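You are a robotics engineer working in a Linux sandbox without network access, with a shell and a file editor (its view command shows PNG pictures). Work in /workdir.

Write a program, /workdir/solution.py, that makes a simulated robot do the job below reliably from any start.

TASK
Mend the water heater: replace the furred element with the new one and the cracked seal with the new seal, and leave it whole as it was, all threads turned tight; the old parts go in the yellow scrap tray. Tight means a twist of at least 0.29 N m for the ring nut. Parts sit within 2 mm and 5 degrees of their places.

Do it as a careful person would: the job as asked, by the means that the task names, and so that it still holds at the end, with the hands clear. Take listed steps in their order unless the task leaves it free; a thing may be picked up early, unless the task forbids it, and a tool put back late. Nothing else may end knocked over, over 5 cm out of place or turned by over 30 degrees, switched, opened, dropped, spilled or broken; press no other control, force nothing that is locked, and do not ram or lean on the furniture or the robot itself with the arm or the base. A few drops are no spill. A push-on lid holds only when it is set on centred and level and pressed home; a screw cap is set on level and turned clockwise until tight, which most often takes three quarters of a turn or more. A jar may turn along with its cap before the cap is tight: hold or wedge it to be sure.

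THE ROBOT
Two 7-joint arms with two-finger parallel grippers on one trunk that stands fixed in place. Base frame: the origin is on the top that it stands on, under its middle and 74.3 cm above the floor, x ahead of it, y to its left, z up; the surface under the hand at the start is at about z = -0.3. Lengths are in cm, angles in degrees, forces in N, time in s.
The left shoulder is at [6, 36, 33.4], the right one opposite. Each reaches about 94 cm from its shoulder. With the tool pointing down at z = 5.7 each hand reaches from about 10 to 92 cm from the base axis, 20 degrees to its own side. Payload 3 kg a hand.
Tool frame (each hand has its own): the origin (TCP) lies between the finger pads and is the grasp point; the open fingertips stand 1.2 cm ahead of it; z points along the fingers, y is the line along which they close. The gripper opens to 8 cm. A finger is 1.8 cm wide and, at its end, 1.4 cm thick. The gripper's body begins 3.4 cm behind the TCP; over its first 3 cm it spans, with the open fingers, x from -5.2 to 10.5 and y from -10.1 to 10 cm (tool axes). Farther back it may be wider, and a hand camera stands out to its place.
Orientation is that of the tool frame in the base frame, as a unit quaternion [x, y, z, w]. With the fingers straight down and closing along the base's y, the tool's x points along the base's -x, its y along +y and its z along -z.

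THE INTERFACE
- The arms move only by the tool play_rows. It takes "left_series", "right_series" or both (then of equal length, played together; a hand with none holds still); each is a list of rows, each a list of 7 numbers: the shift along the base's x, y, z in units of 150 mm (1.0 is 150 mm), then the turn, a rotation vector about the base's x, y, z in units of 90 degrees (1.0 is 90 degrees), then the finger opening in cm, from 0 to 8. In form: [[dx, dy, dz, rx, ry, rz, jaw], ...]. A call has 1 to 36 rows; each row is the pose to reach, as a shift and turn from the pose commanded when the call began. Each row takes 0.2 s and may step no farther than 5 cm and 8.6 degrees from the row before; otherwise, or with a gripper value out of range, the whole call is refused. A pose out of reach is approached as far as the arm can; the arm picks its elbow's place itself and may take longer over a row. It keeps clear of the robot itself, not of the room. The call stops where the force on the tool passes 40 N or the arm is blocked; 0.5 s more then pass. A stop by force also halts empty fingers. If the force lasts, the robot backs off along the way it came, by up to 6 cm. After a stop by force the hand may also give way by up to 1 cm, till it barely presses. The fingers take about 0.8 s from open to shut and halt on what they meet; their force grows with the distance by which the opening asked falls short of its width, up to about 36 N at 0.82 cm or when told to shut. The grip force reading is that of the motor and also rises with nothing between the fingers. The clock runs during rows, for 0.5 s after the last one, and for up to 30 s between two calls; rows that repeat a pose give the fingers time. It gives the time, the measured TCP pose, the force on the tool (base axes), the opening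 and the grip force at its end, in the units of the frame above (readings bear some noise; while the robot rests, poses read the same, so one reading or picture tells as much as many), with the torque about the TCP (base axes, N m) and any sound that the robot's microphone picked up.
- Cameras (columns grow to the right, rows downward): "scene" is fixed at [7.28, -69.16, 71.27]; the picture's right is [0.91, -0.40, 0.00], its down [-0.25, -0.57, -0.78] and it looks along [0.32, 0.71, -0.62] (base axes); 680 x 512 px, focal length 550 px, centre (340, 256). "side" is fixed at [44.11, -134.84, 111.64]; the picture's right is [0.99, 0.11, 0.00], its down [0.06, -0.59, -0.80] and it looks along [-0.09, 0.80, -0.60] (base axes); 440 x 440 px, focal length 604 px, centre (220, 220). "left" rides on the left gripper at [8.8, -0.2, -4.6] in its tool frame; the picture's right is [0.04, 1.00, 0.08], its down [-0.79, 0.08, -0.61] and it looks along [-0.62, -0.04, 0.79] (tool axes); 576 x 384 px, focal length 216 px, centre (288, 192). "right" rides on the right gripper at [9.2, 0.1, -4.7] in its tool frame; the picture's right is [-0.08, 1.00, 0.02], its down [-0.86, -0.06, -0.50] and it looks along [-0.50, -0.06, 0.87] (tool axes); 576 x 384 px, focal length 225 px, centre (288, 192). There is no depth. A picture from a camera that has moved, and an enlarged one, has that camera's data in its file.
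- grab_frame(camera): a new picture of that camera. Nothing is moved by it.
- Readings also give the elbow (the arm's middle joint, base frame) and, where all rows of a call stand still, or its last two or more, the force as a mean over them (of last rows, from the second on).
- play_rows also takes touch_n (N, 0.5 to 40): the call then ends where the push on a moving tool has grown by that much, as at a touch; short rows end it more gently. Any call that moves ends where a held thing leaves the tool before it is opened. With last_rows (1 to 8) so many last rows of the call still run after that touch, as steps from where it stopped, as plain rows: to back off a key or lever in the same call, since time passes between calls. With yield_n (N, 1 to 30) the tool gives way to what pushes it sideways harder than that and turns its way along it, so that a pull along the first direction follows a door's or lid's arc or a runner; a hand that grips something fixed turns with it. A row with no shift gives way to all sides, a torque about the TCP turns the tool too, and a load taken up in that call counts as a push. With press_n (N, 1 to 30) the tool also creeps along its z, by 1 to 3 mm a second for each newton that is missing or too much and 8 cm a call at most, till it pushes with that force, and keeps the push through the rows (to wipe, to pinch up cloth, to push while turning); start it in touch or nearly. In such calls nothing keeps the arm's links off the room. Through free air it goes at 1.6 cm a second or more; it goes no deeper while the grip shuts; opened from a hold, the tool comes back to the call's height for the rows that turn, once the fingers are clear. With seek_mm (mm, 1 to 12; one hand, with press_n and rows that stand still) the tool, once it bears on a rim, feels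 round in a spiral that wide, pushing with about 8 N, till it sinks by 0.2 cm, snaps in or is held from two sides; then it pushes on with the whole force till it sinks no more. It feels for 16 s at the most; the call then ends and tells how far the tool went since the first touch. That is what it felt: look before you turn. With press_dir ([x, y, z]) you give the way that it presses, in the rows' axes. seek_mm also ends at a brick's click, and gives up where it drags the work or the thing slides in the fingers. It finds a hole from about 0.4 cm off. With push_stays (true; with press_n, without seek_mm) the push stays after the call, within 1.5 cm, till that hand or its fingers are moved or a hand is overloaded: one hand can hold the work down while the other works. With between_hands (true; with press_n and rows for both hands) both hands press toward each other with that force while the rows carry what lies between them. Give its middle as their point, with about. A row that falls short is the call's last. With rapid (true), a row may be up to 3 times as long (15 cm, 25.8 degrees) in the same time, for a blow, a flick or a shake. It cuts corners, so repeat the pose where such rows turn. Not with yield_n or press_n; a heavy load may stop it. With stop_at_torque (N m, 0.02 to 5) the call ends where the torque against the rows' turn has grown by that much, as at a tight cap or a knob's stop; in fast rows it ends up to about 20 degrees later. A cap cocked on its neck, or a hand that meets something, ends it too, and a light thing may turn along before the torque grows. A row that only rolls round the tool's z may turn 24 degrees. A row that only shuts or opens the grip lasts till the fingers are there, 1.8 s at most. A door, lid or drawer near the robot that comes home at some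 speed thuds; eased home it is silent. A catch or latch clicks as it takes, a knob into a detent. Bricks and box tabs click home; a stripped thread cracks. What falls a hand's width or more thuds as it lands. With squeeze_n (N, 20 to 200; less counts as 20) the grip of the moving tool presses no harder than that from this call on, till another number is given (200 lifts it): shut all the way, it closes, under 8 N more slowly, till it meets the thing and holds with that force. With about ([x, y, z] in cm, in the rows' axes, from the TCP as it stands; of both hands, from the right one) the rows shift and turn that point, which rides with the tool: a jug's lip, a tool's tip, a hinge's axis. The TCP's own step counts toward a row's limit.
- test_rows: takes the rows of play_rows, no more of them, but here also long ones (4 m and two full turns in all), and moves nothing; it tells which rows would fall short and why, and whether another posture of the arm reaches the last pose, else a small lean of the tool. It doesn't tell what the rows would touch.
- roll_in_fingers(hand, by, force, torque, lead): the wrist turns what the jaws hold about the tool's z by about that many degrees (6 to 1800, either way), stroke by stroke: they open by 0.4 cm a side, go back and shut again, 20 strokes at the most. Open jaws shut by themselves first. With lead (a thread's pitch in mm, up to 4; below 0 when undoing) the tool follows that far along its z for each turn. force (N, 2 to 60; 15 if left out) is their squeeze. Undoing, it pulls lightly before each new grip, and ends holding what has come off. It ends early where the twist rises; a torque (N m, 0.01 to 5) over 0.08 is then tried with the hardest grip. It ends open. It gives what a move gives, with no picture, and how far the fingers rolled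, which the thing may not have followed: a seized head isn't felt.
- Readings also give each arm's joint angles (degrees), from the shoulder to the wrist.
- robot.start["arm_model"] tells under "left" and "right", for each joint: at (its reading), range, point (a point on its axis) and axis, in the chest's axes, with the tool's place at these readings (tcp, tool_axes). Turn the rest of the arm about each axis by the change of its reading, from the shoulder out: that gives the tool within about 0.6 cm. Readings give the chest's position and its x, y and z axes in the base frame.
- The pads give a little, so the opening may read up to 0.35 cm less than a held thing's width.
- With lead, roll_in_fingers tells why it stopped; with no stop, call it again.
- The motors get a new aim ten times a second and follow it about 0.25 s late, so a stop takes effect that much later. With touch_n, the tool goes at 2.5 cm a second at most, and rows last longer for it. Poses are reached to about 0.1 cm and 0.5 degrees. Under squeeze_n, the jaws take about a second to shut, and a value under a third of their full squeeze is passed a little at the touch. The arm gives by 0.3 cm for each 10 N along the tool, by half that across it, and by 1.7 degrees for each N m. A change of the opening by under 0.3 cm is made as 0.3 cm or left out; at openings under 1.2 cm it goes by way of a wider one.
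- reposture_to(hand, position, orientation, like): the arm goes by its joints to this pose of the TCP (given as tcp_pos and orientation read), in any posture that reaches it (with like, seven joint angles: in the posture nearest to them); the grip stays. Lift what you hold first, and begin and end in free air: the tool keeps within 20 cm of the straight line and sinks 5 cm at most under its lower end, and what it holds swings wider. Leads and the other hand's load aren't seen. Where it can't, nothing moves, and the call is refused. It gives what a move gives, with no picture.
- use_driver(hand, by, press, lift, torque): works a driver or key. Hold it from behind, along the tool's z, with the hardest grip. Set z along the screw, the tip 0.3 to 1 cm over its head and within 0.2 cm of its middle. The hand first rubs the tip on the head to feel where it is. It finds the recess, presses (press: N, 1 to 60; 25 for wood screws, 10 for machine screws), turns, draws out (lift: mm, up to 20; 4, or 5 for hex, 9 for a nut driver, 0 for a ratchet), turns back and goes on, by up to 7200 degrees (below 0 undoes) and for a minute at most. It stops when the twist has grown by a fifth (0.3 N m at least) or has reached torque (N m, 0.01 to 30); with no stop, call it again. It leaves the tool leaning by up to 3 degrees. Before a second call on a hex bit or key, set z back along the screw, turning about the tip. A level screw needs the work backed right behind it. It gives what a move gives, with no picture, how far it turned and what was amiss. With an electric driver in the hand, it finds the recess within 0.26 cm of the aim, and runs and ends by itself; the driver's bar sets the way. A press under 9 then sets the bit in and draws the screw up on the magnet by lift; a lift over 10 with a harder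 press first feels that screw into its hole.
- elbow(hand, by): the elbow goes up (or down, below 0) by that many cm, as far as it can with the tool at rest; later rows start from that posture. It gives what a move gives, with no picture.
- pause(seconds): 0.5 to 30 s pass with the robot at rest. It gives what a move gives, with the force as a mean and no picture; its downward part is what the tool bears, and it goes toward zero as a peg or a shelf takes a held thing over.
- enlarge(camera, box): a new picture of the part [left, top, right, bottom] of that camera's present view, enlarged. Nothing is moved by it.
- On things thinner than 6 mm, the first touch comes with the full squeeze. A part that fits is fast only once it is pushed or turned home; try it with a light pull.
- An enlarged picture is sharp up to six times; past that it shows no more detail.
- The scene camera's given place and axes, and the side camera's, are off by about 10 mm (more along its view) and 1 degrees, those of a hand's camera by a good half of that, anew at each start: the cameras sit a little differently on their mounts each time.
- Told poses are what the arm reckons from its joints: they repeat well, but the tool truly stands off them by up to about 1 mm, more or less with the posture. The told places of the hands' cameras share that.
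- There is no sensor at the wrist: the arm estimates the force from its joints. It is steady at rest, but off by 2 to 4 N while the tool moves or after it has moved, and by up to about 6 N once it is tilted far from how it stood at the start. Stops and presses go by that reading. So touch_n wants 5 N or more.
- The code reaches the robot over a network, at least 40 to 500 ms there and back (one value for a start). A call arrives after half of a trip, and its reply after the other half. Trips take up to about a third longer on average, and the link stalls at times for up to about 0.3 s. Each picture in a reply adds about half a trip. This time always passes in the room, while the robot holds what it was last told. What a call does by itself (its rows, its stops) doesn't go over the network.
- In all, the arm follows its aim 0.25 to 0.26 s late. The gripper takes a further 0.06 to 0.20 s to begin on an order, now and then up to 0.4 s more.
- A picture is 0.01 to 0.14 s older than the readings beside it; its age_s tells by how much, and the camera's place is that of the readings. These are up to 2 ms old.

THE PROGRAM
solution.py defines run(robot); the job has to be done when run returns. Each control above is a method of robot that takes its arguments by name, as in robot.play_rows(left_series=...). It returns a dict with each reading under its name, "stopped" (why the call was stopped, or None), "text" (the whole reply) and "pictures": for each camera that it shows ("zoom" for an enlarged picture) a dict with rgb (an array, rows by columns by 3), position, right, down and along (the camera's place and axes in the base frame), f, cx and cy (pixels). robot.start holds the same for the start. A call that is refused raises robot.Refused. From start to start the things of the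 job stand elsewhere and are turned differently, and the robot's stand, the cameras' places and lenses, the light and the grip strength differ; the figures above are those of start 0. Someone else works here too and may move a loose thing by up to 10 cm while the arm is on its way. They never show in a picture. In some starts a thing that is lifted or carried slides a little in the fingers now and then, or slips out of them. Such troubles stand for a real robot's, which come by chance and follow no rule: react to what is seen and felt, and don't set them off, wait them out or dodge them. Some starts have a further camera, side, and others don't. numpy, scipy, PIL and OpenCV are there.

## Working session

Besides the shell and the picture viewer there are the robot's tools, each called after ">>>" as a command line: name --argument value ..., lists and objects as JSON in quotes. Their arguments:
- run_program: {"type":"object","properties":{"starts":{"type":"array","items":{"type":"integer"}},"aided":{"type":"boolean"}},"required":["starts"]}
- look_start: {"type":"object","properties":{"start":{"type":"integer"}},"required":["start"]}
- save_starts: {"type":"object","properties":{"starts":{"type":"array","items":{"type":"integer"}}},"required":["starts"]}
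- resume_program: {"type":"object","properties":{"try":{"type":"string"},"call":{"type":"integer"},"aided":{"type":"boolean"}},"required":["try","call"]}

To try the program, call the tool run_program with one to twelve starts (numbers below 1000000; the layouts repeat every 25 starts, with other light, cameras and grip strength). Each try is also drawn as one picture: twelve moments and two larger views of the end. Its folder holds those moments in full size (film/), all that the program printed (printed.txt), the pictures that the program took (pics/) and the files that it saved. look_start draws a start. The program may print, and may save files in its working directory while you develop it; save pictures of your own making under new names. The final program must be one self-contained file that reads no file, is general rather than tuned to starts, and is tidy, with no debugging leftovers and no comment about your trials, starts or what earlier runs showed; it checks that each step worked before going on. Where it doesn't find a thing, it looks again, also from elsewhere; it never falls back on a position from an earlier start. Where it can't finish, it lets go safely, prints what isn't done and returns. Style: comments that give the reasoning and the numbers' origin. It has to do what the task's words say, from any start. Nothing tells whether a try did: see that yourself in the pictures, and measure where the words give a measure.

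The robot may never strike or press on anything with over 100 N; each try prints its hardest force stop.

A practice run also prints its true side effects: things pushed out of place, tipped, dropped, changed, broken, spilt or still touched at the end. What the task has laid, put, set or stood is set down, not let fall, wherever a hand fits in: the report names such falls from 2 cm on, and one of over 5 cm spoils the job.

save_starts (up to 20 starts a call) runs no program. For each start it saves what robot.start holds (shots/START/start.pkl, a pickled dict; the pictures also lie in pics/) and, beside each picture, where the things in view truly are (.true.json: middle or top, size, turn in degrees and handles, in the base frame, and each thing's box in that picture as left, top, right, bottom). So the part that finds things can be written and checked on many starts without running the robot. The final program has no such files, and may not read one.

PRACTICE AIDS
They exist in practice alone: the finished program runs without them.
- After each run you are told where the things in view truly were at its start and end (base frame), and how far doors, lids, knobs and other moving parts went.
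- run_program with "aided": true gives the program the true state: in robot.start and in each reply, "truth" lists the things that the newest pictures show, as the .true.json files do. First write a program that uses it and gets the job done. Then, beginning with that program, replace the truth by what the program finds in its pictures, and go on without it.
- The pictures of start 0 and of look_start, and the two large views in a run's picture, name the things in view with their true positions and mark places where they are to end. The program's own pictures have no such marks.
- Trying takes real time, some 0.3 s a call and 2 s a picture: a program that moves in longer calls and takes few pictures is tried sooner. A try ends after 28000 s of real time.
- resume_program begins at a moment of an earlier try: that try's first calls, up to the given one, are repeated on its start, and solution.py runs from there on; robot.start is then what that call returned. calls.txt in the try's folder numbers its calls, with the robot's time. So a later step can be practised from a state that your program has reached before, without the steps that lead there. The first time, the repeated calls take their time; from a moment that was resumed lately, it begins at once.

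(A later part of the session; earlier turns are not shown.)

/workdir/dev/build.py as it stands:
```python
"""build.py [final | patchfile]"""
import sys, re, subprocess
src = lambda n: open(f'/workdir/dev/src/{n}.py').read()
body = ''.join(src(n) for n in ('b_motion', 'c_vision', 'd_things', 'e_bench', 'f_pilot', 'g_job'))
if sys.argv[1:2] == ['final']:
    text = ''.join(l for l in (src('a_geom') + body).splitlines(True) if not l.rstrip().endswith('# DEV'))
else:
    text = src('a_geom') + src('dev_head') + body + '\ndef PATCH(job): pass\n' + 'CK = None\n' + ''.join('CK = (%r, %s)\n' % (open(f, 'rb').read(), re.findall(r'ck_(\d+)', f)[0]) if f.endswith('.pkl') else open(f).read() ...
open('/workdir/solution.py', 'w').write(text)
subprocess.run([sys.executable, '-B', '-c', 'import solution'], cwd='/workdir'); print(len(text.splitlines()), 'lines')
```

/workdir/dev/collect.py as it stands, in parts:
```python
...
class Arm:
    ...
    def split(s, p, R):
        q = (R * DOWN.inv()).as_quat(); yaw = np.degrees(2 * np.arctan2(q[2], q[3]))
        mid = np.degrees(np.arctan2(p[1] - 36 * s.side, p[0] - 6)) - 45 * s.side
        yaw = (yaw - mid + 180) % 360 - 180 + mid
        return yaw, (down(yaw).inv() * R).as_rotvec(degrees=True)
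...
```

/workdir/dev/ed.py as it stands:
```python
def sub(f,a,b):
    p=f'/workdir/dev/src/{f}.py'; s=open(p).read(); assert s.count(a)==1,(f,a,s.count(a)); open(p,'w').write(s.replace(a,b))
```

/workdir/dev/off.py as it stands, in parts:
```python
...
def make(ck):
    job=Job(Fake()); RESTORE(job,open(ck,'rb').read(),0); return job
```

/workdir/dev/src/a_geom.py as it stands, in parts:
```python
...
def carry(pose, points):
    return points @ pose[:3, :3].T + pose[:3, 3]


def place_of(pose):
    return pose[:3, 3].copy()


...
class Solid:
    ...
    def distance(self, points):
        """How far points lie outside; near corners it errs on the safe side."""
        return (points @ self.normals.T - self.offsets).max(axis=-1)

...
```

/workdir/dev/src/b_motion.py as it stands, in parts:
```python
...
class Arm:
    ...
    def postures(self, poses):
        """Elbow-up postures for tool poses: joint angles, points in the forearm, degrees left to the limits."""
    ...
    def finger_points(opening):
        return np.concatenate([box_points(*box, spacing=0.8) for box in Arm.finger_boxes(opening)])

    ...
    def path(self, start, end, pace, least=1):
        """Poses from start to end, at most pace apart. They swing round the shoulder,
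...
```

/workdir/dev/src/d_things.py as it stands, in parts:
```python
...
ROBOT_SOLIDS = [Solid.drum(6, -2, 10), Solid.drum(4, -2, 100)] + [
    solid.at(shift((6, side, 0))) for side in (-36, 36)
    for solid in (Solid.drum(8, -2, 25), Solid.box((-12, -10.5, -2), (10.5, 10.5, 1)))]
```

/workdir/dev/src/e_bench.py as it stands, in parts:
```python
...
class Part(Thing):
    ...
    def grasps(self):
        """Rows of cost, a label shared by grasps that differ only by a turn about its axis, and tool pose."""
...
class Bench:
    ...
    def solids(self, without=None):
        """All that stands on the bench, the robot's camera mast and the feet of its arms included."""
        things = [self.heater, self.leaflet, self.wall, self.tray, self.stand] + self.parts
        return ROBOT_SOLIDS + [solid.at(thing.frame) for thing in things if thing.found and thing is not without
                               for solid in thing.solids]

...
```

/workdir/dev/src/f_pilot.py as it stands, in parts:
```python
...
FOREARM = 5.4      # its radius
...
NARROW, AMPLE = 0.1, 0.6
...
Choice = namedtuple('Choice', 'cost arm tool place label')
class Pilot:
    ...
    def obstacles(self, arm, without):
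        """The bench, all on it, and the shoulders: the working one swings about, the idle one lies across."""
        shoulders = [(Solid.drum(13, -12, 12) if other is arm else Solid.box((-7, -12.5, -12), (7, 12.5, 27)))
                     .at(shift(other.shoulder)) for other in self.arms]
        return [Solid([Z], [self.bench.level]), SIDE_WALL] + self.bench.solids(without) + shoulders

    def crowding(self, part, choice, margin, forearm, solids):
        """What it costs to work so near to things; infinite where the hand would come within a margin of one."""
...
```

```bash
cd /workdir; cat dev/src/e_bench.py dev/src/d_things.py
```

```text
# ----------------------------------------------------------------------------
# What is known about the bench
# ----------------------------------------------------------------------------

# Shares of a thing's outline that lie on edges. In plain sight about nine tenths do;
# laid over other things, about half can be made to.
LIKELY, SEEN, SURE, PLAIN = 0.55, 0.65, 0.8, 0.9

Sighting = namedtuple('Sighting', 'pose size shares')


class Thing:
    """Something that stands flat on the bench: its looks, its bulk and where it was last seen."""

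    SPREADS = (1, 1, 0, 0, 0, 5)  # how far a first guess at its pose may be off

    def __init__(self, name, shape, solids, step, yaws=(0,), stretches=()):
        self.name, self.shape, self.solids = name, shape, solids
        self.step, self.yaws = step, yaws                # how finely the bench is searched for it
        self.stretches = np.reshape(stretches, (-1, 3))  # the ways in which its size is unknown
        self.pose, self.size, self.middle, self.found = None, np.ones(3), 0.0, False

    @property
    def frame(self):
        return self.pose @ grown(self.size)

    def rests(self):
        """The ways it may lie on a level surface, in groups, the likeliest first."""
        return [[turn(yaw * Z) for yaw in self.yaws]]

    def measure(self, pose, views, reach):
        """Refines a guess at its pose that is right within reach."""
        def guess(numbers):
            return nudged(pose, numbers, self.middle), self.size * (1 + numbers[6:] @ self.stretches)

        def to_cameras(numbers):
            better, size = guess(numbers)
            return np.linalg.inv([view.pose for view in views]) @ better @ grown(size)

        spreads = self.SPREADS + (0.05,) * len(self.stretches)
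        numbers, shares = fit(self.shape, views, to_cameras, spreads, np.geomspace(reach, 0.1, 8))
        return Sighting(*guess(numbers), shares)

    def accept(self, sighting):
        self.pose, self.size, self.found = sighting.pose, sighting.size, True
        CHECK(self, sighting)  # DEV

    def doubt(self, pose, solids):
        """What is taken off the share of a sighting in a pose."""
        return 0.0

    def shows_in(self, view):
        """Whether a view shows it where it was last seen."""
        to_camera = np.linalg.inv(view.pose) @ self.frame
        return Sight(view, self.shape, to_camera, 0.2).share(to_camera) > SEEN


class Part(Thing):
    """A round part of the heater. Each kind states:

    LATHES   its shape
    SEAT     the height of its foot in the heater
    SLEEVE   how far it slides into or over the heater on the way there
    WIDTH    what the fingers read when they hold it
    RESTS    the leans at which it may come to lie; STAGES, those at which it may be set down
    grips()  rows of a cost, the TCP's height over its foot, and its distance from the axis
    """

    SPREADS = (0.5, 0.5, 0.5, 4, 4, 0)

    def __init__(self, name, size):
        drums = [(lathe.corners[:, 0].max(), lathe.corners[:, 1].min(), lathe.corners[:, 1].max())
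                 for lathe in self.LATHES]
        super().__init__(name, Shape(self.LATHES), [Solid.drum(*drum) for drum in drums], step=0.4)
        self.scale, self.size = size, np.full(3, size)
        self.hull = size * np.concatenate([spokes(12) * drum[0] + z * Z for drum in drums for z in drum[1:]] + [[0 * Z]])
        self.middle = self.hull[:, 2].max() / 2
        self.opening = self.WIDTH * size + 1.3  # three times the measuring error on each side
        self.missed_at = []  # the places where a close look has not shown it
        self.twin = None     # the other part of the same shape

    def resting(self, tip):
        """Its pose when it leans by tip and touches a level surface, with its middle over the origin."""
        pose = turn(tip * Y) @ shift(-self.middle * Z)
        return shift(-carry(pose, self.hull)[:, 2].min() * Z) @ pose

    def rests(self):
        return [[turn(yaw * Z) @ self.resting(tip) for yaw in range(0, 360, 12 if tip % 180 else 360)]
                for tip in self.RESTS]

    def doubt(self, pose, solids):
        """A sighting that reaches deep into something else has probably borrowed that thing's edges."""
        depth = -min((solid.distance(carry(pose, self.hull)).min() for solid in solids), default=0)
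        if self.twin and self.twin.found and length(carry(pose - self.twin.pose, self.middle * Z)) < 1.5:
            return 1.0
        return 0.15 * max(0, depth - 0.5) + 0.1 * sum(length(place - place_of(pose)) < 2 for place in self.missed_at)

    def locate(self, views, guesses):
        """Measures it close to the first guess, or else to another. Returns whether the last view shows it."""
        def best_of(poses, reach, *known):
            return max([*known, *(self.measure(pose, views, reach) for pose in poses)], key=lambda each: each.shares[-1])

        best = best_of(guesses[:1], 0.3)
        if best.shares[-1] < SURE:
            frames = [shift(height * Z) @ pose @ grown(self.size) for pose in guesses for height in (-1, -0.5, 0, 0.5)]
            frames = sweep(self.shape, frames, views[-1:], 1.5, 0.2)[:3]
            best = best_of([guesses[0]] + [frame @ grown(1 / self.size) for frame in frames], 0.6, best)
        for _ in range(2):  # rims run side by side, 0.3 cm apart, and a fit may have settled on the wrong one
            if best.shares[-1] < PLAIN:
                best = best_of([shift(0.3 * spoke) @ best.pose for spoke in spokes(6)], 0.3, best)
        if best.shares[-1] > SEEN:
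            self.accept(best)
        else: DBG('  not located', self.name, best.shares, place_of(best.pose))  # DEV
        return best.shares[-1] > SEEN

    def grasps(self):
        """Rows of cost, a label shared by grasps that differ only by a turn about its axis, and tool pose."""
        level = heading(self.pose[2]) if 20 < lean(self.pose) < 160 else 0  # this yaw closes the fingers level
        rows = []
        for (cost, height, aside), tilt in itertools.product(self.grips(), range(-180, 180, 10)):
            grip = pointing_down(height * Z, level, tilt) @ shift(aside * Y)
            for yaw in range(0, 360, 15):
                tool = self.pose @ turn(yaw * Z) @ grip
                slant = 180 - lean(tool)
                if slant < 58 and abs(tool[2, 1]) < (0.35 if level == 0 else 0.1):
                    rows.append((cost + slant / 4, (height, aside, tilt), tool))
        return rows

    def fills(self, gap):
        """Whether the fingers' gap fits it: the pads give by up to 0.35 cm, and its width varies round it."""
        return abs(gap - self.WIDTH * self.scale) < min(0.4, self.WIDTH / 2)


class Nut(Part):
    LATHES, SEAT, SLEEVE, WIDTH = [NUT_BODY], NUT_SEAT, 6.0, 5.75
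    # It falls onto its foot from a lean of 20 degrees, and onto its side from 100.
    RESTS, STAGES = (0, 180, 90, 20, 160), (0, 10, 20, 90, 100)

    def grips(self):
        # On the heater the element's pins stand SLEEVE over the nut's foot, and the gripper's
        # body, 3.4 cm behind the TCP, has to stay 0.45 cm above them.
        return [(0, self.SLEEVE * self.scale - 2.95, 0), (1, 1.7, 0), (2, 0.5, 0)]


class Element(Part):
    LATHES, SEAT, SLEEVE, WIDTH = [COIL, FLANGE, HEAD], ELEMENT_SEAT, 7.9, 2.9
    # Lying, it rests on its flange and its tip, 85 degrees from upright, unless one end is propped up.
    RESTS, STAGES = (0, 85, 70, 100), (0, 85)

    def grips(self):
        # By the head, with the fingertips 0.7 cm above the flange. The coil serves to fetch it
        # out of a corner, best near its middle, where it will not swing head down.
        return [(0, 10.3 * self.scale, 0), (2, 6.3 * self.scale, 0), (15, 4.0 * self.scale, 0)]

    def find_pins(self, views):
        """Turns its pose about its axis till the y axis runs through the two pins."""
        pins = Shape(PINS, spacing=0.1)
        frames = [self.frame @ turn(yaw * Z) for yaw in range(-90, 90, 6)]
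        frame = max(frames, key=lambda each: match(pins, each, views, np.zeros((1, 3)), 0.06)[0])
        from_base = np.linalg.inv([view.pose for view in views])
        numbers, shares = fit(pins, views, lambda trial: from_base @ nudged(frame, trial),
                              (0.03, 0.03, 0.03, 0, 0, 5), (0.12, 0.08, 0.05, 0.05))
        self.pose = frame @ turn(numbers[3:]) @ grown(1 / self.size)
        CHECK(self, Sighting(self.pose, self.size, shares), 'pins')  # DEV


class Seal(Part):
    LATHES, SEAT, SLEEVE, WIDTH = [SEAL_BODY], SEAL_SEAT, 0.3, 0.43
    RESTS, STAGES = (0, 25, 45), (0,)

    def grips(self):
        # By its wall, so that it stays round, with the fingertips 0.3 or 0.5 cm above its foot:
        # the heater's spigot stands 0.3 cm high inside it.
        return [(cost, FINGERTIP + over, side * 2.17 * self.scale) for cost, over in ((0, 0.3), (2, 0.5)) for side in (1, -1)]


class Bench:
    """The things on the bench, and the room that they leave."""

    def __init__(self):
        self.heater = Thing('heater', WHOLE_HEATER, HEATER_SOLIDS, 1.0, range(-60, 61, 10))  # open side to the robot
        self.leaflet = Thing('leaflet', LEAFLET, LEAFLET_SOLIDS, 1.0, range(-40, 41, 5), [(1, 1, 1)])
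        self.wall = Thing('wall', WALL_FOOT, [Solid([-X], [0])], 1.0, range(-20, 21, 2))
        self.tray = Thing('scrap tray', TRAY, TRAY_SOLIDS, 1.0, range(0, 180, 8), [X, Y])
        self.stand = Thing('element stand', STAND, STAND_SOLIDS, 0.5, stretches=[(1, 1, 1)])
        self.level = 0.0  # the robot stands on the bench, so this is right within a centimetre
        self.parts, self.stack = [], []  # all five parts; those in the heater, in the order they go in

    def stock(self):
        """Adds the parts. They are made for this heater, so they share its size."""
        size = self.heater.size[0]
        self.nut = Nut('ring nut', size)
        self.old_seal, self.new_seal = Seal('cracked seal', size), Seal('new seal', size)
        self.old_element, self.new_element = Element('furred element', size), Element('new element', size)
        for old, new in ((self.old_seal, self.new_seal), (self.old_element, self.new_element)):
            old.twin, new.twin = new, old
        self.stack = [self.old_seal, self.old_element, self.nut]
        self.parts = [self.new_element, self.new_seal] + self.stack[::-1]  # the order in which they are looked for
        for part in self.stack:
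            part.pose, part.found = self.seat(part), True

    def seat(self, part):
        return self.heater.pose @ shift(part.SEAT * part.scale * Z)

    def loose_things(self):
        return [self.leaflet, self.tray, self.stand] + [part for part in self.parts if part not in self.stack]

    def heater_shape(self):
        if not self.parts or self.nut in self.stack:
            return WHOLE_HEATER
        return heater_shape(NECK, *[lathe.raised(part.SEAT) for part in self.stack for lathe in part.LATHES])

    def solids(self, without=None):
        """All that stands on the bench, the robot's camera mast and the feet of its arms included."""
        things = [self.heater, self.leaflet, self.wall, self.tray, self.stand] + self.parts
        return ROBOT_SOLIDS + [solid.at(thing.frame) for thing in things if thing.found and thing is not without
                               for solid in thing.solids]

    def close_up(self, arm, part, pose):
        """An enlarged picture of a part in a pose, screened by what stands near the line of sight."""
        sight = np.linspace(place_of(arm.pose @ arm.mount), carry(pose, part.middle * Z), 20)
        screens = [solid for solid in self.solids(without=part) if solid.distance(sight).min() < part.middle + 3]
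        return look(arm, part.shape, pose @ grown(part.size), screens)

    def haunts(self, thing):
        """Where to look for a thing, the likeliest places first: poses, and how far round them."""
        rests = thing.rests()
        floor = self.level + 0.3 * isinstance(thing, Part)  # a part may lie in the tray or on the heater's plate
        if thing is self.wall:  # it is beyond the hands' starting places
            yield [shift((80, y, floor)) @ rest for y in (-25, 25) for rest in rests[0]], 20
            return
        if isinstance(thing, Part) and not any(type(part) is type(thing) for part in self.stack):
            yield [shift(height * Z) @ self.seat(thing) for height in np.arange(0.3, thing.SLEEVE + 0.5, 0.5)], 1.5
        if thing.pose is not None:
            for group in rests:
                yield [shift((*thing.pose[:2, 3], floor)) @ rest for rest in group], 15
        for group in rests[:3]:  # all that the arms reach, in squares of 24 cm
            yield [shift((x, y, floor)) @ rest for x in (14, 38, 62) for y in range(-48, 49, 24) for rest in group], 12

    def settle(self, part):
        """From afar, lean and height are unsure: a small lean is taken for none, and no part sinks into the bench."""
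        if lean(part.pose) < 8:
            part.pose = shift(place_of(part.pose))
        part.pose = shift(max(0, self.level - carry(part.pose, part.hull)[:, 2].min()) * Z) @ part.pose

    def free_places(self, part, tips, shoulders):
        """Rows of cost and pose for a part on the bare bench: roomy, near the heater, in easy reach."""
        ticks = np.arange(-27, 28, 3)
        spots = place_of(self.heater.pose) + [(x, y, 0) for x in ticks for y in ticks]
        room = np.min([solid.distance(spots + 0.3 * Z) for solid in self.solids(without=part)], axis=0)
        # The gripper needs 10 cm, and the part may be pushed about by as much again.
        costs = 0.1 * np.maximum(0, 20 - room) ** 2 + 0.1 * length(spots - place_of(self.heater.pose))
        for shoulder in shoulders:  # an arm is at ease from 36 to 76 cm out
            costs += np.maximum(0, abs(length((spots - shoulder)[:, :2]) - 56) - 20)
        best = [index for index in np.argsort(costs) if room[index] > max(part.middle, 3) + 1][:12:2]
        return [(costs[index] + abs(tip - tips[0]), shift(spots[index]) @ turn(yaw * Z) @ part.resting(tip))
                for index, tip, yaw in itertools.product(best, tips, range(0, 360, 30))]

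    def bare_track(self, part, start, end, shoulder):
        """The corners of a way across the bench that keeps off all that a falling part could lodge in or upset."""
        grid = [(x, y) for x in range(12, 67, 3) for y in range(-42, 43, 3)]
        spots = np.c_[[start[:2], end[:2], *grid], np.full(len(grid) + 2, self.level)]
        solids = self.solids(without=part)
        # From 6 cm up, tall things count for more than flat ones. The tallest bar the way to the hand itself.
        risk = 1 + 20 * sum(np.exp(-np.maximum(0, solid.distance(spots + 6 * Z)) / 3) for solid in solids)
        risk += 5 * np.maximum(0, 14 - np.min([solid.distance(spots + 31 * Z) for solid in solids], axis=0))
        risk += 5 * np.maximum(0, 28 - length((spots - shoulder)[:, :2]))  # where the arm would fold up
        risk += 0.5 * np.maximum(0, np.abs(spots[:, 1]) - 28)              # toward the bench's ends
        risk += 300 * (HEATER_NOOK.at(self.heater.frame).distance(spots + Z) < 0)
        steps = length(spots[:, None] - spots) + 1e-3
        following = dijkstra(steps * (steps < 7) * (risk[:, None] + risk), indices=1, return_predecessors=True)[1]
        track = [0]
        while following[track[-1]] >= 0:
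            track.append(following[track[-1]])
        return spots[track + [1], :2]

    def in_tray(self, part):
        middle = carry(np.linalg.inv(self.tray.frame) @ part.pose, part.middle * Z)
        return part.found and (np.abs(middle[:2]) < TRAY_HALF - 2).all()

    def tray_places(self, part, tip):
        """Rows of cost and pose for a part wholly on the tray's floor, which ends 1.5 cm inside its rim."""
        half = TRAY_HALF * self.tray.size[:2] - 1.5
        shares = np.linspace(-1, 1, 5)
        places = []
        for x, y, yaw in itertools.product(shares, shares, range(0, 360, 20)):
            pose = shift((*(half - 2.7) * (x, y), TRAY_FLOOR)) @ turn(yaw * Z) @ part.resting(tip)
            if (np.abs(carry(pose, part.hull)[:, :2]) < half).all():
                places.append((np.hypot(x, y), self.tray.pose @ pose))
        return places


# ----------------------------------------------------------------------------
# The shapes of the things, triangulated from close pictures. They give
# proportions only: sizes and places are measured when the job is done. Each
# part's frame is at the middle of its foot, with z along its axis.
# ----------------------------------------------------------------------------

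NUT_BODY = Lathe([(2.5, 0, SHARP, 0), (2.91, 0, ROUGH, ROUGH), (2.91, 3.05, 0, 0), (2.82, 3.13, 2 * SHARP, 0),
                  (1.5, 3.13, SHARP, 0), (1.5, 2.64, 0, 0), (2.5, 2.64, 0, 0)])
SEAL_BODY = Lathe([(1.96, 0.13, SHARP, 0), (2.08, 0, 0, 0), (2.38, 0, SHARP, SHARP), (2.38, 0.9, SHARP, 0),
                   (2.08, 0.9, SHARP, 0), (1.96, 0.77, 0, 0)])
COIL = Lathe([(0, 0.27, 0, 0), (1.53, 0.27, ROUGH, ROUGH), (1.56, 7.91, 0, 0), (0, 7.91, 0, 0)])
FLANGE = Lathe([(0, 7.91, 0, 0), (2.3, 7.91, SHARP, SHARP), (2.28, 8.43, SHARP, 0), (0, 8.43, 0, 0)])
HEAD = Lathe([(0, 8.44, 0, 0), (1.37, 8.44, SHARP, SHARP), (1.37, 11.16, SHARP, 0), (1.17, 11.37, SHARP, 0),
              (0, 11.37, 0, 0)])
PINS = [Lathe([(0, 11.37, 0, 0), (0.19, 11.37, SHARP, SHARP), (0.18, 11.88, SHARP, 0), (0, 11.88, 0, 0)], side * Y)
        for side in (-0.62, 0.62)]
TANK = Lathe([(1.77, 0.65, 0, 0), (2.38, 0.65, 0, 2 * SHARP), (2.38, 9.8, 0, 0), (1.77, 9.8, 0, 0)])
NECK = Lathe([(1.77, 9.8, 0, 0), (2.45, 9.8, 2 * SHARP, SHARP), (2.44, 11.22, 2 * SHARP, 0), (2.34, 11.32, 0, 0),
              (1.94, 11.32, 0, 0), (1.77, 11.63, SHARP, 0)])

# How high above the bench each part's foot sits in the whole heater.
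SEAL_SEAT, ELEMENT_SEAT, NUT_SEAT = 11.32, 4.31, 10.22
CASING = [((6.9, -7.59, 0), (7.26, 7.59, 13.1)), ((4.12, -7.59, 0), (7.26, -7.3, 13.1)),
          ((4.12, 7.3, 0), (7.26, 7.59, 13.1))]


def heater_shape(*lathes):
    plate_top = [(x, y, 0.65) for x, y in ((7, -8.58), (-4.46, -8.58), (-4.46, 8.58), (7, 8.58))]
    casing_top = [(x, y, 13.1) for x, y in ((4.12, -7.59), (7.26, -7.59), (7.26, 7.59), (4.12, 7.59))]
    return Shape([TANK, *lathes], [plate_top, casing_top], [Solid.box(*box) for box in CASING])


WHOLE_HEATER = heater_shape(NUT_BODY.raised(NUT_SEAT), HEAD.raised(ELEMENT_SEAT))
HEATER_SOLIDS = [Solid.box((-4.46, -8.58, 0), (8.0, 8.58, 0.65)),   # plate
                 Solid.box((4.12, -7.59, 0), (7.26, 7.59, 13.1)),   # casing
                 Solid.box((-0.8, -6.8, 0), (5.0, 6.8, 9.0)),       # pipes
                 Solid.drum(2.5, 0, SEAL_SEAT), Solid.drum(1.9, 0, 11.63)]
HEATER_NOOK = Solid.box((2, -10, 0), (10, 10, 13.1))  # what falls between the pipes and the casing is past reach

STAND = Shape([Lathe([(0, 0, 0, 0), (4.02, 0, 0, 0), (4.02, 0.62, 2 * SHARP, 0), (0, 0.62, 0, 0)]),
               Lathe([(1.8, 8.3, 0, 0), (2.6, 8.3, 0, 0), (2.6, 8.92, 2 * SHARP, 0), (1.8, 8.92, 2 * SHARP, 0)])],
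              spacing=0.6)
STAND_SOLIDS = [Solid.drum(4.1, 0, 0.7), Solid.drum(2.8, 0, 9.0)]

TRAY_HALF, TRAY_RIM, TRAY_FLOOR = np.array([9.5, 8.5]), 3.0, 0.4
TRAY = Shape(chains=[[(*TRAY_HALF * corner, TRAY_RIM) for corner in ((1, 1), (-1, 1), (-1, -1), (1, -1), (1, 1))]],
             spacing=0.5, tolerance=2 * ROUGH)
TRAY_SOLIDS = [Solid.box((*-TRAY_HALF, 0), (*TRAY_HALF, TRAY_FLOOR))] + [
    Solid.box(low, (*TRAY_HALF, TRAY_RIM)).at(turn(yaw * Z))
    for low in ((8.6, -8.5, 0), (-9.5, 7.6, 0)) for yaw in (0, 180)]

# The leaflet leans back on an easel; its frame is at the middle of its lower edge.
LEAFLET = Shape(chains=[[(0, -21.3, 0.3), (0, 21.3, 0.3), (15.3, 21.3, 27), (15.3, -21.3, 27), (0, -21.3, 0.3)]],
                spacing=1.2, tolerance=3 * ROUGH)
LEAFLET_SOLIDS = [Solid([unit(np.array([-27, 0, 15.3])), X, Y, -Y, Z], [0.8, 19.6, 21.8, 21.8, 27.5])]

WALL_FOOT = Shape(chains=[[(0, -25, 0), (0, 25, 0)]], spacing=1.0)
SIDE_WALL = Solid([-Y], [-50])  # the bench fills a corner, so a wall may rise just beside the left arm's foot
ROBOT_SOLIDS = [Solid.drum(6, -2, 10), Solid.drum(4, -2, 100)] + [
    solid.at(shift((6, side, 0))) for side in (-36, 36)
    for solid in (Solid.drum(8, -2, 25), Solid.box((-12, -10.5, -2), (10.5, 10.5, 1)))]
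```

```bash
cd /workdir; cat dev/src/b_motion.py; cat dev/off.py; cat /tmp/t4.py; cat /tmp/t3.py; cat dev/drop.py
```

```text
# ----------------------------------------------------------------------------
# The arms
# ----------------------------------------------------------------------------

ROW_CM, ROW_DEGREES = 15.0, 90.0  # the units of play_rows
FINGERTIP = 1.2                   # the fingertips stand this far ahead of the TCP
TOUCH_N = 6.0                     # clear of the 2 to 4 N that the force is off in motion


class Arm:
    """One arm: its readings, its kinematics, its bulk and checked moves."""

    def __init__(self, robot, name):
        self.robot, self.name = robot, name
        start = robot.start
        self.read(start)
        self.jaw = min(8.0, self.gap)
        self.parked = self.calibrated = False

        model = start['arm_model'][name]
        chest = shift(start['chest position'])
        chest[:3, :3] = np.transpose(start['chest axes'])
        tool = shift(model['tcp'])
        tool[:3, :3] = np.transpose(model['tool_axes'])
        self.model_tool = chest @ tool
        self.model_joints = np.array(model['at'])
        self.joint_points = carry(chest, np.array(model['point']))
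        self.joint_axes = unit(np.array(model['axis']) @ chest[:3, :3].T)
        self.joint_ranges = np.array(model['range'])
        self.shoulder = self.joint_points[0]
        # The tool's yaw, counted from the arm's heading, at the middle of the last joint's range.
        self.easy_yaw = -self.joint_ranges[6].mean() * self.joint_axes[0, 2]

        self.mount = np.linalg.inv(self.pose) @ camera_pose(start['pictures'][name])
        self.camera_error = np.eye(4)  # the camera's true pose in its told frame, once calibrated
        self.body_points = np.concatenate([box_points(*box) for box in self.body_boxes()])

    def read(self, reply):
        self.pose = shift(reply[self.name + '_tcp_pos'])
        self.pose[:3, :3] = Rotation.from_quat(reply[self.name + '_orientation']).as_matrix()
        self.gap = reply[self.name + '_finger_gap']
        self.force = np.array(reply[self.name + '_force'])
        self.twist = reply[self.name + '_ft_torque'][2]
        self.joints = np.array(reply[self.name + '_joint angles'])

    # -- kinematics ----------------------------------------------------------

    def forward(self, joints):
        """For many postures: the tool poses, and a point on and the axis of each joint."""
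        moved = np.tile(np.eye(4), (len(joints), 1, 1))
        points, axes = [], []
        for angles, point, axis in zip((joints - self.model_joints).T, self.joint_points, self.joint_axes):
            points.append(moved[:, :3, :3] @ point + moved[:, :3, 3])
            axes.append(moved[:, :3, :3] @ axis)
            step = np.tile(np.eye(4), (len(joints), 1, 1))
            step[:, :3, :3] = Rotation.from_rotvec(np.outer(angles, axis), degrees=True).as_matrix()
            step[:, :3, 3] = point - step[:, :3, :3] @ point
            moved = moved @ step
        return moved @ self.model_tool, np.stack(points, 1), np.stack(axes, 1)

    def postures(self, poses):
        """Elbow-up postures for tool poses: joint angles, points in the forearm, degrees left to the limits."""
        poses = np.array(poses)
        joints = np.tile([0.0, 20, 0, 120, 0, 40, 0], (len(poses), 1))  # half stretched, tool down
        sense = self.joint_axes[0, 2]
        for row, pose in zip(joints, poses):
            bearing = heading(place_of(pose) - self.shoulder)
            row[[0, 2, 6]] = sense * np.array([bearing / 2, bearing / 2, bearing - self.yaw_and_swing(pose)[0]])
        free = [0, 1, 3, 4, 5, 6]  # the third joint takes half the swing, which keeps a folded elbow from sticking out
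        for _ in range(15):
            tools, points, axes = self.forward(joints)
            spin = Rotation.from_matrix(poses[:, :3, :3] @ tools[:, :3, :3].transpose(0, 2, 1)).as_rotvec()
            # A radian counts as 30 cm, about a link's length.
            error = np.c_[(poses[:, :3, 3] - tools[:, :3, 3]) / 30, spin]
            rates = np.concatenate([np.cross(axes, tools[:, None, :3, 3] - points) / 30, axes], 2)[:, free]
            step = np.linalg.solve(rates @ rates.transpose(0, 2, 1) + 1e-3 * np.eye(6), rates @ error[..., None])
            joints[:, free] += np.degrees(np.clip(step[..., 0], -0.5, 0.5))
        spare = np.minimum(joints - self.joint_ranges[:, 0], self.joint_ranges[:, 1] - joints)
        wrist_sides = [points[:, 5] + side * axes[:, 5] for side in (-5, 5)]
        forearms = np.stack([*np.linspace(points[:, 3], points[:, 5], 6), *wrist_sides], 1)
        return joints, forearms, np.where(length(error) < 0.01, spare.min(axis=1), -99)

    def middle_yaw(self, place):
        """The yaw of a tool that points down at a place, at the middle of the wrist's range."""
        return heading(place - self.shoulder) + self.easy_yaw

    def yaw_and_swing(self, pose):
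        """A tool pose as a yaw, unwrapped into the wrist's range, and a swing off the vertical."""
        quaternion = Rotation.from_matrix((pose @ turn(-180 * Y))[:3, :3]).as_quat()
        middle = self.middle_yaw(place_of(pose))
        yaw = middle + wrap(2 * np.degrees(np.arctan2(quaternion[2], quaternion[3])) - middle)
        level = pointing_down(place_of(pose), yaw)
        return yaw, level[:3, :3].T @ turn_between(level, pose)

    # -- bulk ----------------------------------------------------------------

    @staticmethod
    def finger_boxes(opening):
        """Each finger's tip, as the robot's data give it, and its cranked shank."""
        half = opening / 2
        right = [((-0.9, half, -0.7), (0.9, half + 1.4, FINGERTIP)),
                 ((-1.1, half + 0.3, -3.4), (1.1, half + 2.7, -0.3))]
        return right + [((a[0], -b[1], a[2]), (b[0], -a[1], b[2])) for a, b in right]

    @staticmethod
    @functools.cache
    def finger_points(opening):
        return np.concatenate([box_points(*box, spacing=0.8) for box in Arm.finger_boxes(opening)])

    def body_boxes(self):
        """Gripper body, side box, camera, its bracket and the wrist, as seen from the side."""
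        lens = place_of(self.mount)
        return [((-2.2, -10.3, -14), (2.2, 10.3, -3.4)),
                ((-5.2, -1.8, -8), (-2.2, 1.8, -4.4)),
                (lens + (-1.9, -1.6, -3.5), lens + (2.0, 1.6, 0.4)),
                ((2.2, -0.6, -9.6), (7.5, 0.6, -6.6)),
                ((-4.2, -4.2, -29), (4.2, 4.2, -11))]

    # -- moves ---------------------------------------------------------------

    def path(self, start, end, pace, least=1):
        """Poses from start to end, at most pace apart. They swing round the shoulder,
        so that the arm never has to fold up more on the way than at either end."""
        def unpack(pose):
            offset = place_of(pose) - self.shoulder
            yaw, swing = self.yaw_and_swing(pose)
            return np.r_[length(offset[:2]), heading(offset), offset[2], yaw, swing]

        first, last = unpack(start), unpack(end)
        if length(place_of(end) - place_of(start)) < 20 and length(turn_between(start, end)) < 20:
            last[3] = first[3] + wrap(last[3] - first[3])  # a small move never goes the long way round
        change = last - first
        travel = length(change[:3] * (1, np.radians(max(first[0], last[0])), 1))
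        turning = abs(change[3]) + length(change[4:])
        count = max(least, int(max(travel / pace, turning / 8.0)) + 1)  # a row may turn by 8.6 degrees
        poses = []
        for share in np.arange(1, count + 1) / count:
            now = first + share * change
            place = self.shoulder + carry(turn(now[1] * Z), np.array([now[0], 0, now[2]]))
            poses.append(pointing_down(place, now[3]) @ turn(now[4:]))
        return poses

    def rows(self, start, poses):
        """The rows for poses. A turn that passes 180 degrees goes on counting, rather than flip its sign."""
        rows, spin = [], np.zeros(3)
        for pose in poses:
            short = turn_between(start, pose)
            spin = short if length(short - spin) < 180 else short - 360 * unit(short)
            rows.append(np.r_[place_of(pose - start) / ROW_CM, spin / ROW_DEGREES, self.jaw].tolist())
        return rows

    def play(self, rows, **options):
        reply = self.robot.play_rows(**{self.name + '_series': np.array(rows, float).tolist()}, **options)
        self.read(reply); LOG(self, rows, options, reply)  # DEV
        return self.outcome(reply)

    def outcome(self, reply):
        """Returns whether a stop that was asked for ended a move; other stops are setbacks."""
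        self.read(reply)
        stop = reply['stopped']
        if stop and 'passed its limit' in stop:
            raise Overload('the hand met too much force')
        if stop and 'asked' not in stop:
            raise Setback(stop.split(';')[0])
        if 'out of reach' in reply['text']:
            raise Setback('a pose was out of reach')
        return bool(stop)

    def follow(self, poses, **options):
        """Goes through poses, in calls short enough to keep each turn under 180 degrees."""
        start = self.pose
        for index in range(0, len(poses), 21):
            part = poses[index:index + 21]
            if self.play(self.rows(start, part + part[-1:]), **options):  # the repeated row lets it settle
                return True
            start = part[-1]
        return False

    def move(self, pose, pace=3.0, **options):
        return self.follow(self.path(self.pose, pose, pace), **options)

    def rise(self, height, pace=2.0, **options):
        return self.move(shift(height * Z) @ self.pose, pace, **options)

    def straighten(self):
        """Rows let the elbow wander a little further with every loop. This takes it back, in free air."""
        joints = self.postures([self.pose])[0][0]
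        if np.abs(joints - self.joints).max() > 12:
            DBG('   straighten', self.name, np.round(self.joints), np.round(joints))  # DEV
            with contextlib.suppress(self.robot.Refused):
                self.outcome(self.robot.reposture_to(
                    hand=self.name, position=place_of(self.pose).tolist(), like=joints.tolist(),
                    orientation=Rotation.from_matrix(self.pose[:3, :3]).as_quat().tolist()))

    def can_follow(self, poses):
        """Asks the robot, which also knows its own body, whether the poses are in reach."""
        stride = len(poses) // 36 + 1
        rows = self.rows(self.pose, poses[::-1][::stride][::-1])
        answer = self.robot.test_rows(**{self.name + '_series': rows})
        if 'fall short' in answer['text']: DBG('   test', self.name, np.round(place_of(poses[-1]), 1), answer['text'][answer['text'].find('('):][:150])  # DEV
        return 'fall short' not in answer['text']

    def set_jaw(self, opening, **options):
        self.jaw = float(np.clip(opening, 0, 8))
        self.play([[0, 0, 0, 0, 0, 0, self.jaw]] * 3, **options)

    def roll(self, angle, pace, lead=0.0, **options):
        """Turns about the vertical through the TCP, rising by lead for each turn anticlockwise."""
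        count = int(np.ceil(abs(angle) / pace))
        angles = np.arange(1, count + 1) * angle / count
        return self.play([[0, 0, lead * a / 360 / ROW_CM, 0, 0, a / ROW_DEGREES, self.jaw] for a in angles], **options)


def camera_pose(picture):
    pose = shift(picture['position'])
    axes = np.array([picture['right'], picture['down'], picture['along']]).T
    pose[:3, :3] = Rotation.from_matrix(axes).as_matrix()
    return pose
"""offline job from a checkpoint: job=make('runs/X/ck_N.pkl')"""
import sys,pickle; sys.path.insert(0,'/workdir'); sys.dont_write_bytecode=True
from solution import *
import solution
np.set_printoptions(suppress=True, linewidth=250, legacy='1.25')
class Fake:
    start=pickle.load(open('/workdir/shots/0/start.pkl','rb')); Refused=KeyError
def make(ck):
    job=Job(Fake()); RESTORE(job,open(ck,'rb').read(),0); return job
import sys,time,glob; sys.path.insert(0,'dev')
from off import *
d='runs/061_start144'; cks=sorted(glob.glob(d+'/ck_*.pkl'),key=lambda f:int(f.split('_')[-1][:-4]))
job=make(cks[2]); b=job.bench; P=job.pilot; part=b.old_seal; print([p.name for p in b.stack], place_of(b.old_element.pose))
r=list(itertools.islice(P.rank(part,[Choice(c,a,t,part.pose,l) for c,l,t in part.grasps() for a in P.arms]),5)); print([(round(c.cost),c.arm.name,np.round(c.label,1)) for c in r])
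r=list(itertools.islice(P.pickings(part,job.tray_places(part),AMPLE),5)); print([(round(c.cost),c.arm.name,np.round(c.label,1)) for c in r])
import sys,time,glob; sys.path.insert(0,'dev')
from off import *
solution.DBG=lambda *a:None
ims=[]
for d in sorted(glob.glob('runs/06[16]*'))[2:]:
    cks=sorted(glob.glob(d+'/ck_*.pkl'),key=lambda f:int(f.split('_')[-1][:-4]))
    job=make(cks[0]); b=job.bench; P=job.pilot; P.arms=P.arms[:1]+P.arms[1:]
    K=4; gx,gy=np.meshgrid(np.arange(72*K)[::-1]/K,np.arange(-48*K,48*K)[::-1]/K,indexing='ij'); pts=np.stack([gx,gy,0*gx],-1)
    H=np.max([s.rise_over(pts,0) for s in b.solids()],0); im=np.uint8(np.where(H<-5,255,np.clip(215-H*9,0,255)))[...,None].repeat(3,2).copy()
    out=[]
    for k,(part,pl) in enumerate([(b.nut,job.bench_places),(b.old_element,job.tray_places),(b.old_seal,job.tray_places),(b.new_seal,job.heater_places),(b.new_element,job.heater_places)]):
        if part not in b.stack: b.settle(part)
        c=next(P.pickings(part,pl(part),AMPLE),None)
        if not c: out.append('none'); continue
        P.arm=arm=c.arm; arm.jaw=0; P.load,P.in_hand=part,np.linalg.inv(c.tool)@part.pose
        arm.pose=shift((2+part.SLEEVE*part.scale*(part in b.stack))*Z)@c.tool
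        if part in b.stack: b.stack.remove(part)
        w=next(iter(job.ways_down(part,pl)),None) or next(iter(job.ways_down(part,job.bench_places))); goal=shift((part.SLEEVE+3 if pl==job.heater_places else 9)*Z)@w.tool
        t=time.time(); L=list(P.low_crossings(goal)); want=np.clip(P.room([goal])[0]-0.2,0,2); rs=[P.room(ps[::2]).min() for ps in L]
        msg=arm.name[0]+'%.0f'%c.cost
        if not L or rs[0]<want:
            msg+=' want %.1f %s'%(want,np.round(rs,1))
            if L:
                ps=L[0]; hands=np.array([carry(p,P.bulk()[0]) for p in ps]); F=arm.postures(ps)[1]
                a=np.array([s.distance(hands).min() for s in P.obstacles(arm,part)]); f=np.array([s.distance(F).min()-FOREARM for s in b.solids(part)]); msg+=' hand %.1f(%d/%d) fore %.1f(%d)'%(a.min(),a.argmin(),len(a),f.min(),f.argmin())
        out.append(msg); ps=L[0] if L else [goal]
        cv2.polylines(im,[np.int32([[(48-p[1,3])*K,(72-p[0,3])*K] for p in ps])+k-2],False,[(0,0,255),(0,160,0),(255,0,0),(255,0,255),(0,180,255)][k],1)
        part.pose=w.place; P.load=None
        if pl==job.heater_places: b.stack.append(part)
    print(d[-3:],out,'%.1fs'%(time.time()-t)); ims.append(im)
cv2.imwrite('/tmp/m.png',np.vstack([np.hstack(ims[i:i+4]) for i in range(0,12,4)]))
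def PATCH(job):
    """drops each carried part once, somewhere on its way"""
    P=job.pilot; done=set(); rng=np.random.default_rng(int(abs(job.robot.start['pictures']['scene']['rgb'].astype(int).sum()))%100000+globals().get('SEED',0))
    persist=job.persist
    def p2(name,attempt): STATE['name']=name; return persist(name,attempt)
    job.persist=p2
    for arm in P.arms:
        def follow(poses,arm=arm,plain=arm.follow,**o):
            if P.load and len(poses)>12 and not o and STATE['name'] not in done and any(w in STATE['name'] for w in globals().get('WHICH',[''])):
                done.add(STATE['name']); k=int(rng.integers(3,len(poses)-2))
                if k>10: plain(poses[:k-6]); poses=poses[k-6:]; k=6
                rows=np.array(arm.rows(arm.pose,poses[:k+3])); rows[k-1:,6]=min(8,arm.gap+1.2)
                try: arm.play(rows)
                except Setback: pass
                arm.set_jaw(min(8,arm.gap+1.2)); arm.set_jaw(0); raise Setback('INJECTED drop at %s'%np.round(place_of(arm.pose)))
            return plain(poses,**o)
        arm.follow=follow
```

```bash
cd /workdir; cat > /tmp/t5.py <<'E'
import sys,time,glob; sys.path.insert(0,'dev')
from off import *
d='runs/061_start144'; cks=sorted(glob.glob(d+'/ck_*.pkl'),key=lambda f:int(f.split('_')[-1][:-4]))
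job=make(cks[2]); b=job.bench; P=job.pilot; part=b.old_seal; print([p.name for p in b.stack], place_of(b.old_element.pose), getattr(part,'opening',None))
arm=P.arms[0]
ch=[Choice(c,arm,t,part.pose,l) for c,l,t in part.grasps() if c<1]
J,F,S=arm.postures([c.tool for c in ch]); solids=P.obstacles(arm,part)
for c,j,f,s in list(zip(ch,J,F,S))[:48:2]:
    hand=carry(c.tool,arm.body_points); hand=np.r_[hand,hand+9*Z]
    a=np.array([so.distance(hand).min() for so in solids]); ff=np.array([so.distance(f).min()-FOREARM for so in solids]); t=np.array([so.distance(carry(c.tool,arm.finger_points(part.opening))).min() for so in solids])
    print(np.round(j),round(s), 'hand %.1f(%d) fore %.1f(%d) tips %.2f(%d)'%(a.min(),a.argmin(),ff.min(),ff.argmin(),t.min(),t.argmin()), P.crowding(part,c,AMPLE,f,solids))
E
python3 /tmp/t5.py 2>&1 | tail -30 | cut -c1-200
```

```text
['cracked seal'] [31.15059968 21.28820611 -0.21971903] 1.758139378456015
[ 29.  -8.  27. 164.   9.  23.  52.] 10 hand 3.0(9) fore -0.8(30) tips -0.03(12) inf
[ 30. -10.  28. 166.  11.  23.  22.] 8 hand 3.0(9) fore -1.5(30) tips -0.03(12) inf
[ 32. -12.  28. 168.  14.  23.  -9.] 6 hand 3.0(9) fore -2.4(30) tips -0.03(12) inf
[ 32. -14.  28. 170.  16.  23. -41.] 4 hand 3.0(9) fore -3.5(30) tips -0.03(12) inf
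[ 32. -15.  27. 171.  17.  23. -74.] 3 hand 3.0(9) fore -4.2(30) tips -0.03(12) inf
[  31.  -15.   26.  171.   17.   23. -105.] 3 hand 3.0(9) fore -4.2(30) tips -0.03(12) inf
[  29.  -14.   25.  171.   15.   23. -137.] 3 hand 3.0(9) fore -4.2(30) tips -0.03(12) inf
[  28.  -13.   24.  169.   13.   23. -167.] 5 hand 3.0(9) fore -3.5(30) tips -0.03(12) inf
[  27.  -11.   24.  167.   11.   23. -195.] 7 hand 3.0(9) fore -2.4(30) tips -0.10(9) inf
[  27.   -9.   24.  165.    9.   23. -224.] -15 hand 3.0(9) fore -1.4(30) tips -0.20(9) inf
[ 27.  -8.  25. 164.   8.  23. 109.] 10 hand 3.0(9) fore -0.7(30) tips -0.10(9) inf
[ 28.  -7.  26. 164.   8.  23.  81.] 10 hand 3.0(9) fore -0.6(30) tips -0.03(12) inf
[ 29. -14.  25. 171.  15.  23.  43.] 3 hand 3.0(9) fore -4.2(30) tips -0.03(12) inf
[ 28. -13.  24. 169.  13.  23.  13.] 5 hand 3.0(9) fore -3.5(30) tips -0.03(12) inf
[ 27. -11.  24. 167.  11.  23. -15.] 7 hand 3.0(9) fore -2.4(30) tips -0.10(9) inf
[ 27.  -9.  24. 165.   9.  23. -44.] 9 hand 3.0(9) fore -1.4(30) tips -0.20(9) inf
[ 27.  -8.  25. 164.   8.  23. -71.] 10 hand 3.0(9) fore -0.7(30) tips -0.10(9) inf
[ 28.  -8.  26. 164.   8.  23. -99.] 10 hand 3.0(9) fore -0.6(30) tips -0.03(12) inf
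[  29.   -8.   27.  164.    9.   23. -128.] 10 hand 3.0(9) fore -0.8(30) tips -0.03(12) inf
[  30.  -10.   28.  166.   11.   23. -158.] 8 hand 3.0(9) fore -1.5(30) tips -0.03(12) inf
[  32.  -12.   28.  168.   14.   23. -189.] 6 hand 3.0(9) fore -2.5(30) tips -0.03(12) inf
[  32.  -14.   28.  170.   16.   23. -221.] -12 hand 3.0(9) fore -3.5(30) tips -0.03(12) inf
[ 32. -15.  27. 171.  17.  23. 106.] 3 hand 3.0(9) fore -4.2(30) tips -0.03(12) inf
[ 31. -15.  26. 171.  17.  23.  75.] 3 hand 3.0(9) fore -4.2(30) tips -0.03(12) inf
```

```bash
cd /workdir; python3 - <<'E'
import sys; sys.path.insert(0,'dev')
from ed import sub
sub('f_pilot','''        apart = core > 0  # neither the part itself nor what it rests on
        if min(body.min(), tips.min()) < NARROW or body[apart].min() < margin or links.min() < FOREARM + margin:
''','''        apart = core > 0  # neither the part itself nor what it rests on
        links = links[:-len(self.arms)]  # the robot itself keeps the forearm off the shoulders
        if min(body.min(), tips.min()) < NARROW or body[apart].min() < margin or links.min() < FOREARM + margin:
''')
sub('f_pilot','''        return np.min([solid.distance(hands).min(axis=1) for solid in self.obstacles(self.arm, self.load)]
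                      + [solid.distance(forearms).min(axis=1) - FOREARM for solid in self.bench.solids(self.load)], axis=0)
''','''        things = [solid for solid in self.bench.solids(self.load) if solid not in ROBOT_SOLIDS]
        return np.min([solid.distance(hands).min(axis=1) for solid in self.obstacles(self.arm, self.load)]
                      + [solid.distance(forearms).min(axis=1) - FOREARM for solid in things], axis=0)
''')
E
python3 dev/build.py; python3 /tmp/t4.py 2>&1 | tail -5 | cut -c1-300; rm -f /tmp/m.png; timeout 550 python3 /tmp/t3.py 2>&1 | tail -14 | cut -c1-330
```

```text
1749 lines
['cracked seal'] [31.15059968 21.28820611 -0.21971903]
[(8, 'right', array([ 1.7, -2.3,  0. ])), (8, 'right', array([ 1.7, -2.3,  0. ])), (8, 'right', array([ 1.7, -2.3,  0. ])), (8, 'right', array([1.7, 2.3, 0. ])), (8, 'right', array([1.7, 2.3, 0. ]))]
[(8, 'right', array([ 1.7, -2.3,  0. ])), (8, 'right', array([ 1.7, -2.3,  0. ])), (8, 'right', array([ 1.7, -2.3,  0. ])), (8, 'right', array([1.7, 2.3, 0. ])), (8, 'right', array([1.7, 2.3, 0. ]))]
131 ['r1', 'r0', 'r2', 'r11', 'r14'] 0.2s
134 ['r3', 'r3 want 2.0 [1.8 1.1 2.5] hand 1.7(29/30) fore 7.3(1)', 'r4', 'r2', 'r5 want 2.0 []'] 0.5s
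138 ['r1', 'r0', 'r2', 'r16', 'l23'] 0.3s
143 ['r0', 'r0', 'r2', 'r12', 'r10 want 2.0 []'] 0.6s
144 ['r6', 'r5 want 2.0 [2.  2.5 0.5] hand 2.0(29/30) fore 4.8(1)', 'r8', 'l34 want 1.7 [0.7 0.7 0.7] hand 0.7(30/32) fore 8.6(1)', 'r7 want 2.0 []'] 0.6s
146 ['r0', 'r0', 'r2', 'r2', 'r2'] 0.1s
150 ['r0', 'r0', 'r2', 'l18', 'r10'] 0.2s
152 ['r0', 'r0', 'r2', 'r2', 'r2'] 0.2s
154 ['r0', 'r0', 'r2', 'r2', 'r10 want 2.0 [1.9] hand 1.6(29/30) fore 0.6(1)'] 0.6s
161 ['r1', 'r0', 'r2', 'r4', 'r12'] 0.5s
162 ['r1', 'r0', 'r2', 'r10', 'r9'] 0.2s
164 ['r1', 'r0', 'r3', 'r8', 'r6'] 0.4s
```

```bash
cd /workdir; for s in 138 144 150; do d=$(ls -d runs/06[16]_start$s | head -1); echo $d; grep -E "^\[[0-9 ]*\] +(== |go )|Trying" $d/log.txt | cut -c1-150 | sed -n 8,22p; done
```

```text
runs/061_start138
[229 25] == put the cracked seal in the tray call 126
[242 28]   go right [31.7 -3.3 13.2] [50.0, array([-0., -0., -0.])] cost 2.5 (2, 0)
[261 30]   go right [26.8 15.5  1.9] [181.0, array([ 5., -0.,  0.])] cost 4.8 None
[270 30] == fit the new seal call 152
[336 40]   go left [ 17.2 -14.1   1.9] [-75.0, array([8., 1., 0.])] cost 17.8 (3, 0)
Trying again to fit the new seal: the new seal lies otherwise than the grip was chosen for.
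[348 40] == fit the new seal call 201
[371 44]   go right [ 19.8 -11.4   1.5] [-15.0, array([-0., -0.,  0.])] cost 9.8 (2, 0)
[386 44]   go right [31.8 -3.2 13.4] [49.0, array([-0., -1., -0.])] cost 0.5 None
[397 45] == fit the new element call 230
[421 46]   go left [ 17.9 -28.8  10.4] [-165.0, array([  0., -30.,  -0.])] cost 20.2 (0, -30)
[436 46]   go left [33.4 -4.6 15.2] [-89.0, array([  0., -30.,  -0.])] cost 15.0 None
[454 47] == screw the ring nut on tight call 266
[478 47]   go right [18.4 -1.8  2.9] [135.0, array([0., 1., 0.])] cost 0.4 (0, 0)
[493 48]   go right [33.4 -4.7 15. ] [99.0, array([-0.,  0., -0.])] cost 0.1 None
runs/061_start144
[231 35] == put the cracked seal in the tray call 125
[286 43]   go left [24.9 -8.3 13.2] [-124.0, array([0., 0., 0.])] cost 15.0 (3, 0)
[304 44]   go left [22.3 16.2  1.6] [19.0, array([-2., -1.,  0.])] cost 32.8 None
[313 45] == fit the new seal call 178
[354 50]   go left [ 18.3 -20.6   1. ] [-90.0, array([ 0., -0.,  0.])] cost 29.2 (2, 0)
[376 51]   go left [15.3  0.2  1. ] [-170.0, array([-0., -0.,  0.])] cost 18.5 None
[385 51] == fit the new seal call 213
[435 60]   go left [13.4  4.1  1.1] [-140.0, array([-0.,  0., -0.])] cost 20.3 (3, 0)
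[448 60]   go left [25.  -8.4 13.2] [-124.0, array([ 0.,  0., -0.])] cost 12.0 None
Trying again to fit the new seal: the new seal caught on something on the way down.
[463 60] == fit the new seal call 264
[465 61]   go left [24.7 -9.9 13.2] [-84.0, array([ 0., -0.,  0.])] cost 15.4 None
[476 61] == fit the new element call 276
[499 62]   go right [ 47.9 -21.3   2.1] [159.0, array([ -0., -14.,  -0.])] cost 7.2 (0, 70)
[525 68]   go right [ 44.9 -27.6  10.4] [60.0, array([ 0., 70., -0.])] cost 6.2 None
runs/066_start150
[304 171] == take the ring nut off call 147
[324 176]   go right [59.9 -8.9  2.6] [212.0, array([0., 0., 0.])] cost 4.3 [ 3.1  0.  90. ]
[353 180]   go right [19.1 -0.9  3.6] [90.0, array([ 0., 71., -0.])] cost 43.2 None
[365 180] == put the furred element in the tray call 181
[379 182]   go right [34.1  2.6 14.4] [104.0, array([-0., -0., -0.])] cost 0.0 [10.4  0.   0. ]
Trying again to put the furred element in the tray: INJECTED drop at [35. 16. 28.].
[406 185] == put the furred element in the tray call 203
Trying again to put the furred element in the tray: no hand can get at the furred element.
[443 195] == put the furred element in the tray call 222
Trying again to put the furred element in the tray: no hand can get at the furred element.
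[482 205] == put the furred element in the tray call 242
Trying again to put the furred element in the tray: no hand can get at the furred element.
[520 215] == put the furred element in the tray call 262
Trying again to put the furred element in the tray: no hand can get at the furred element.
[558 225] == put the furred element in the tray call 282
```

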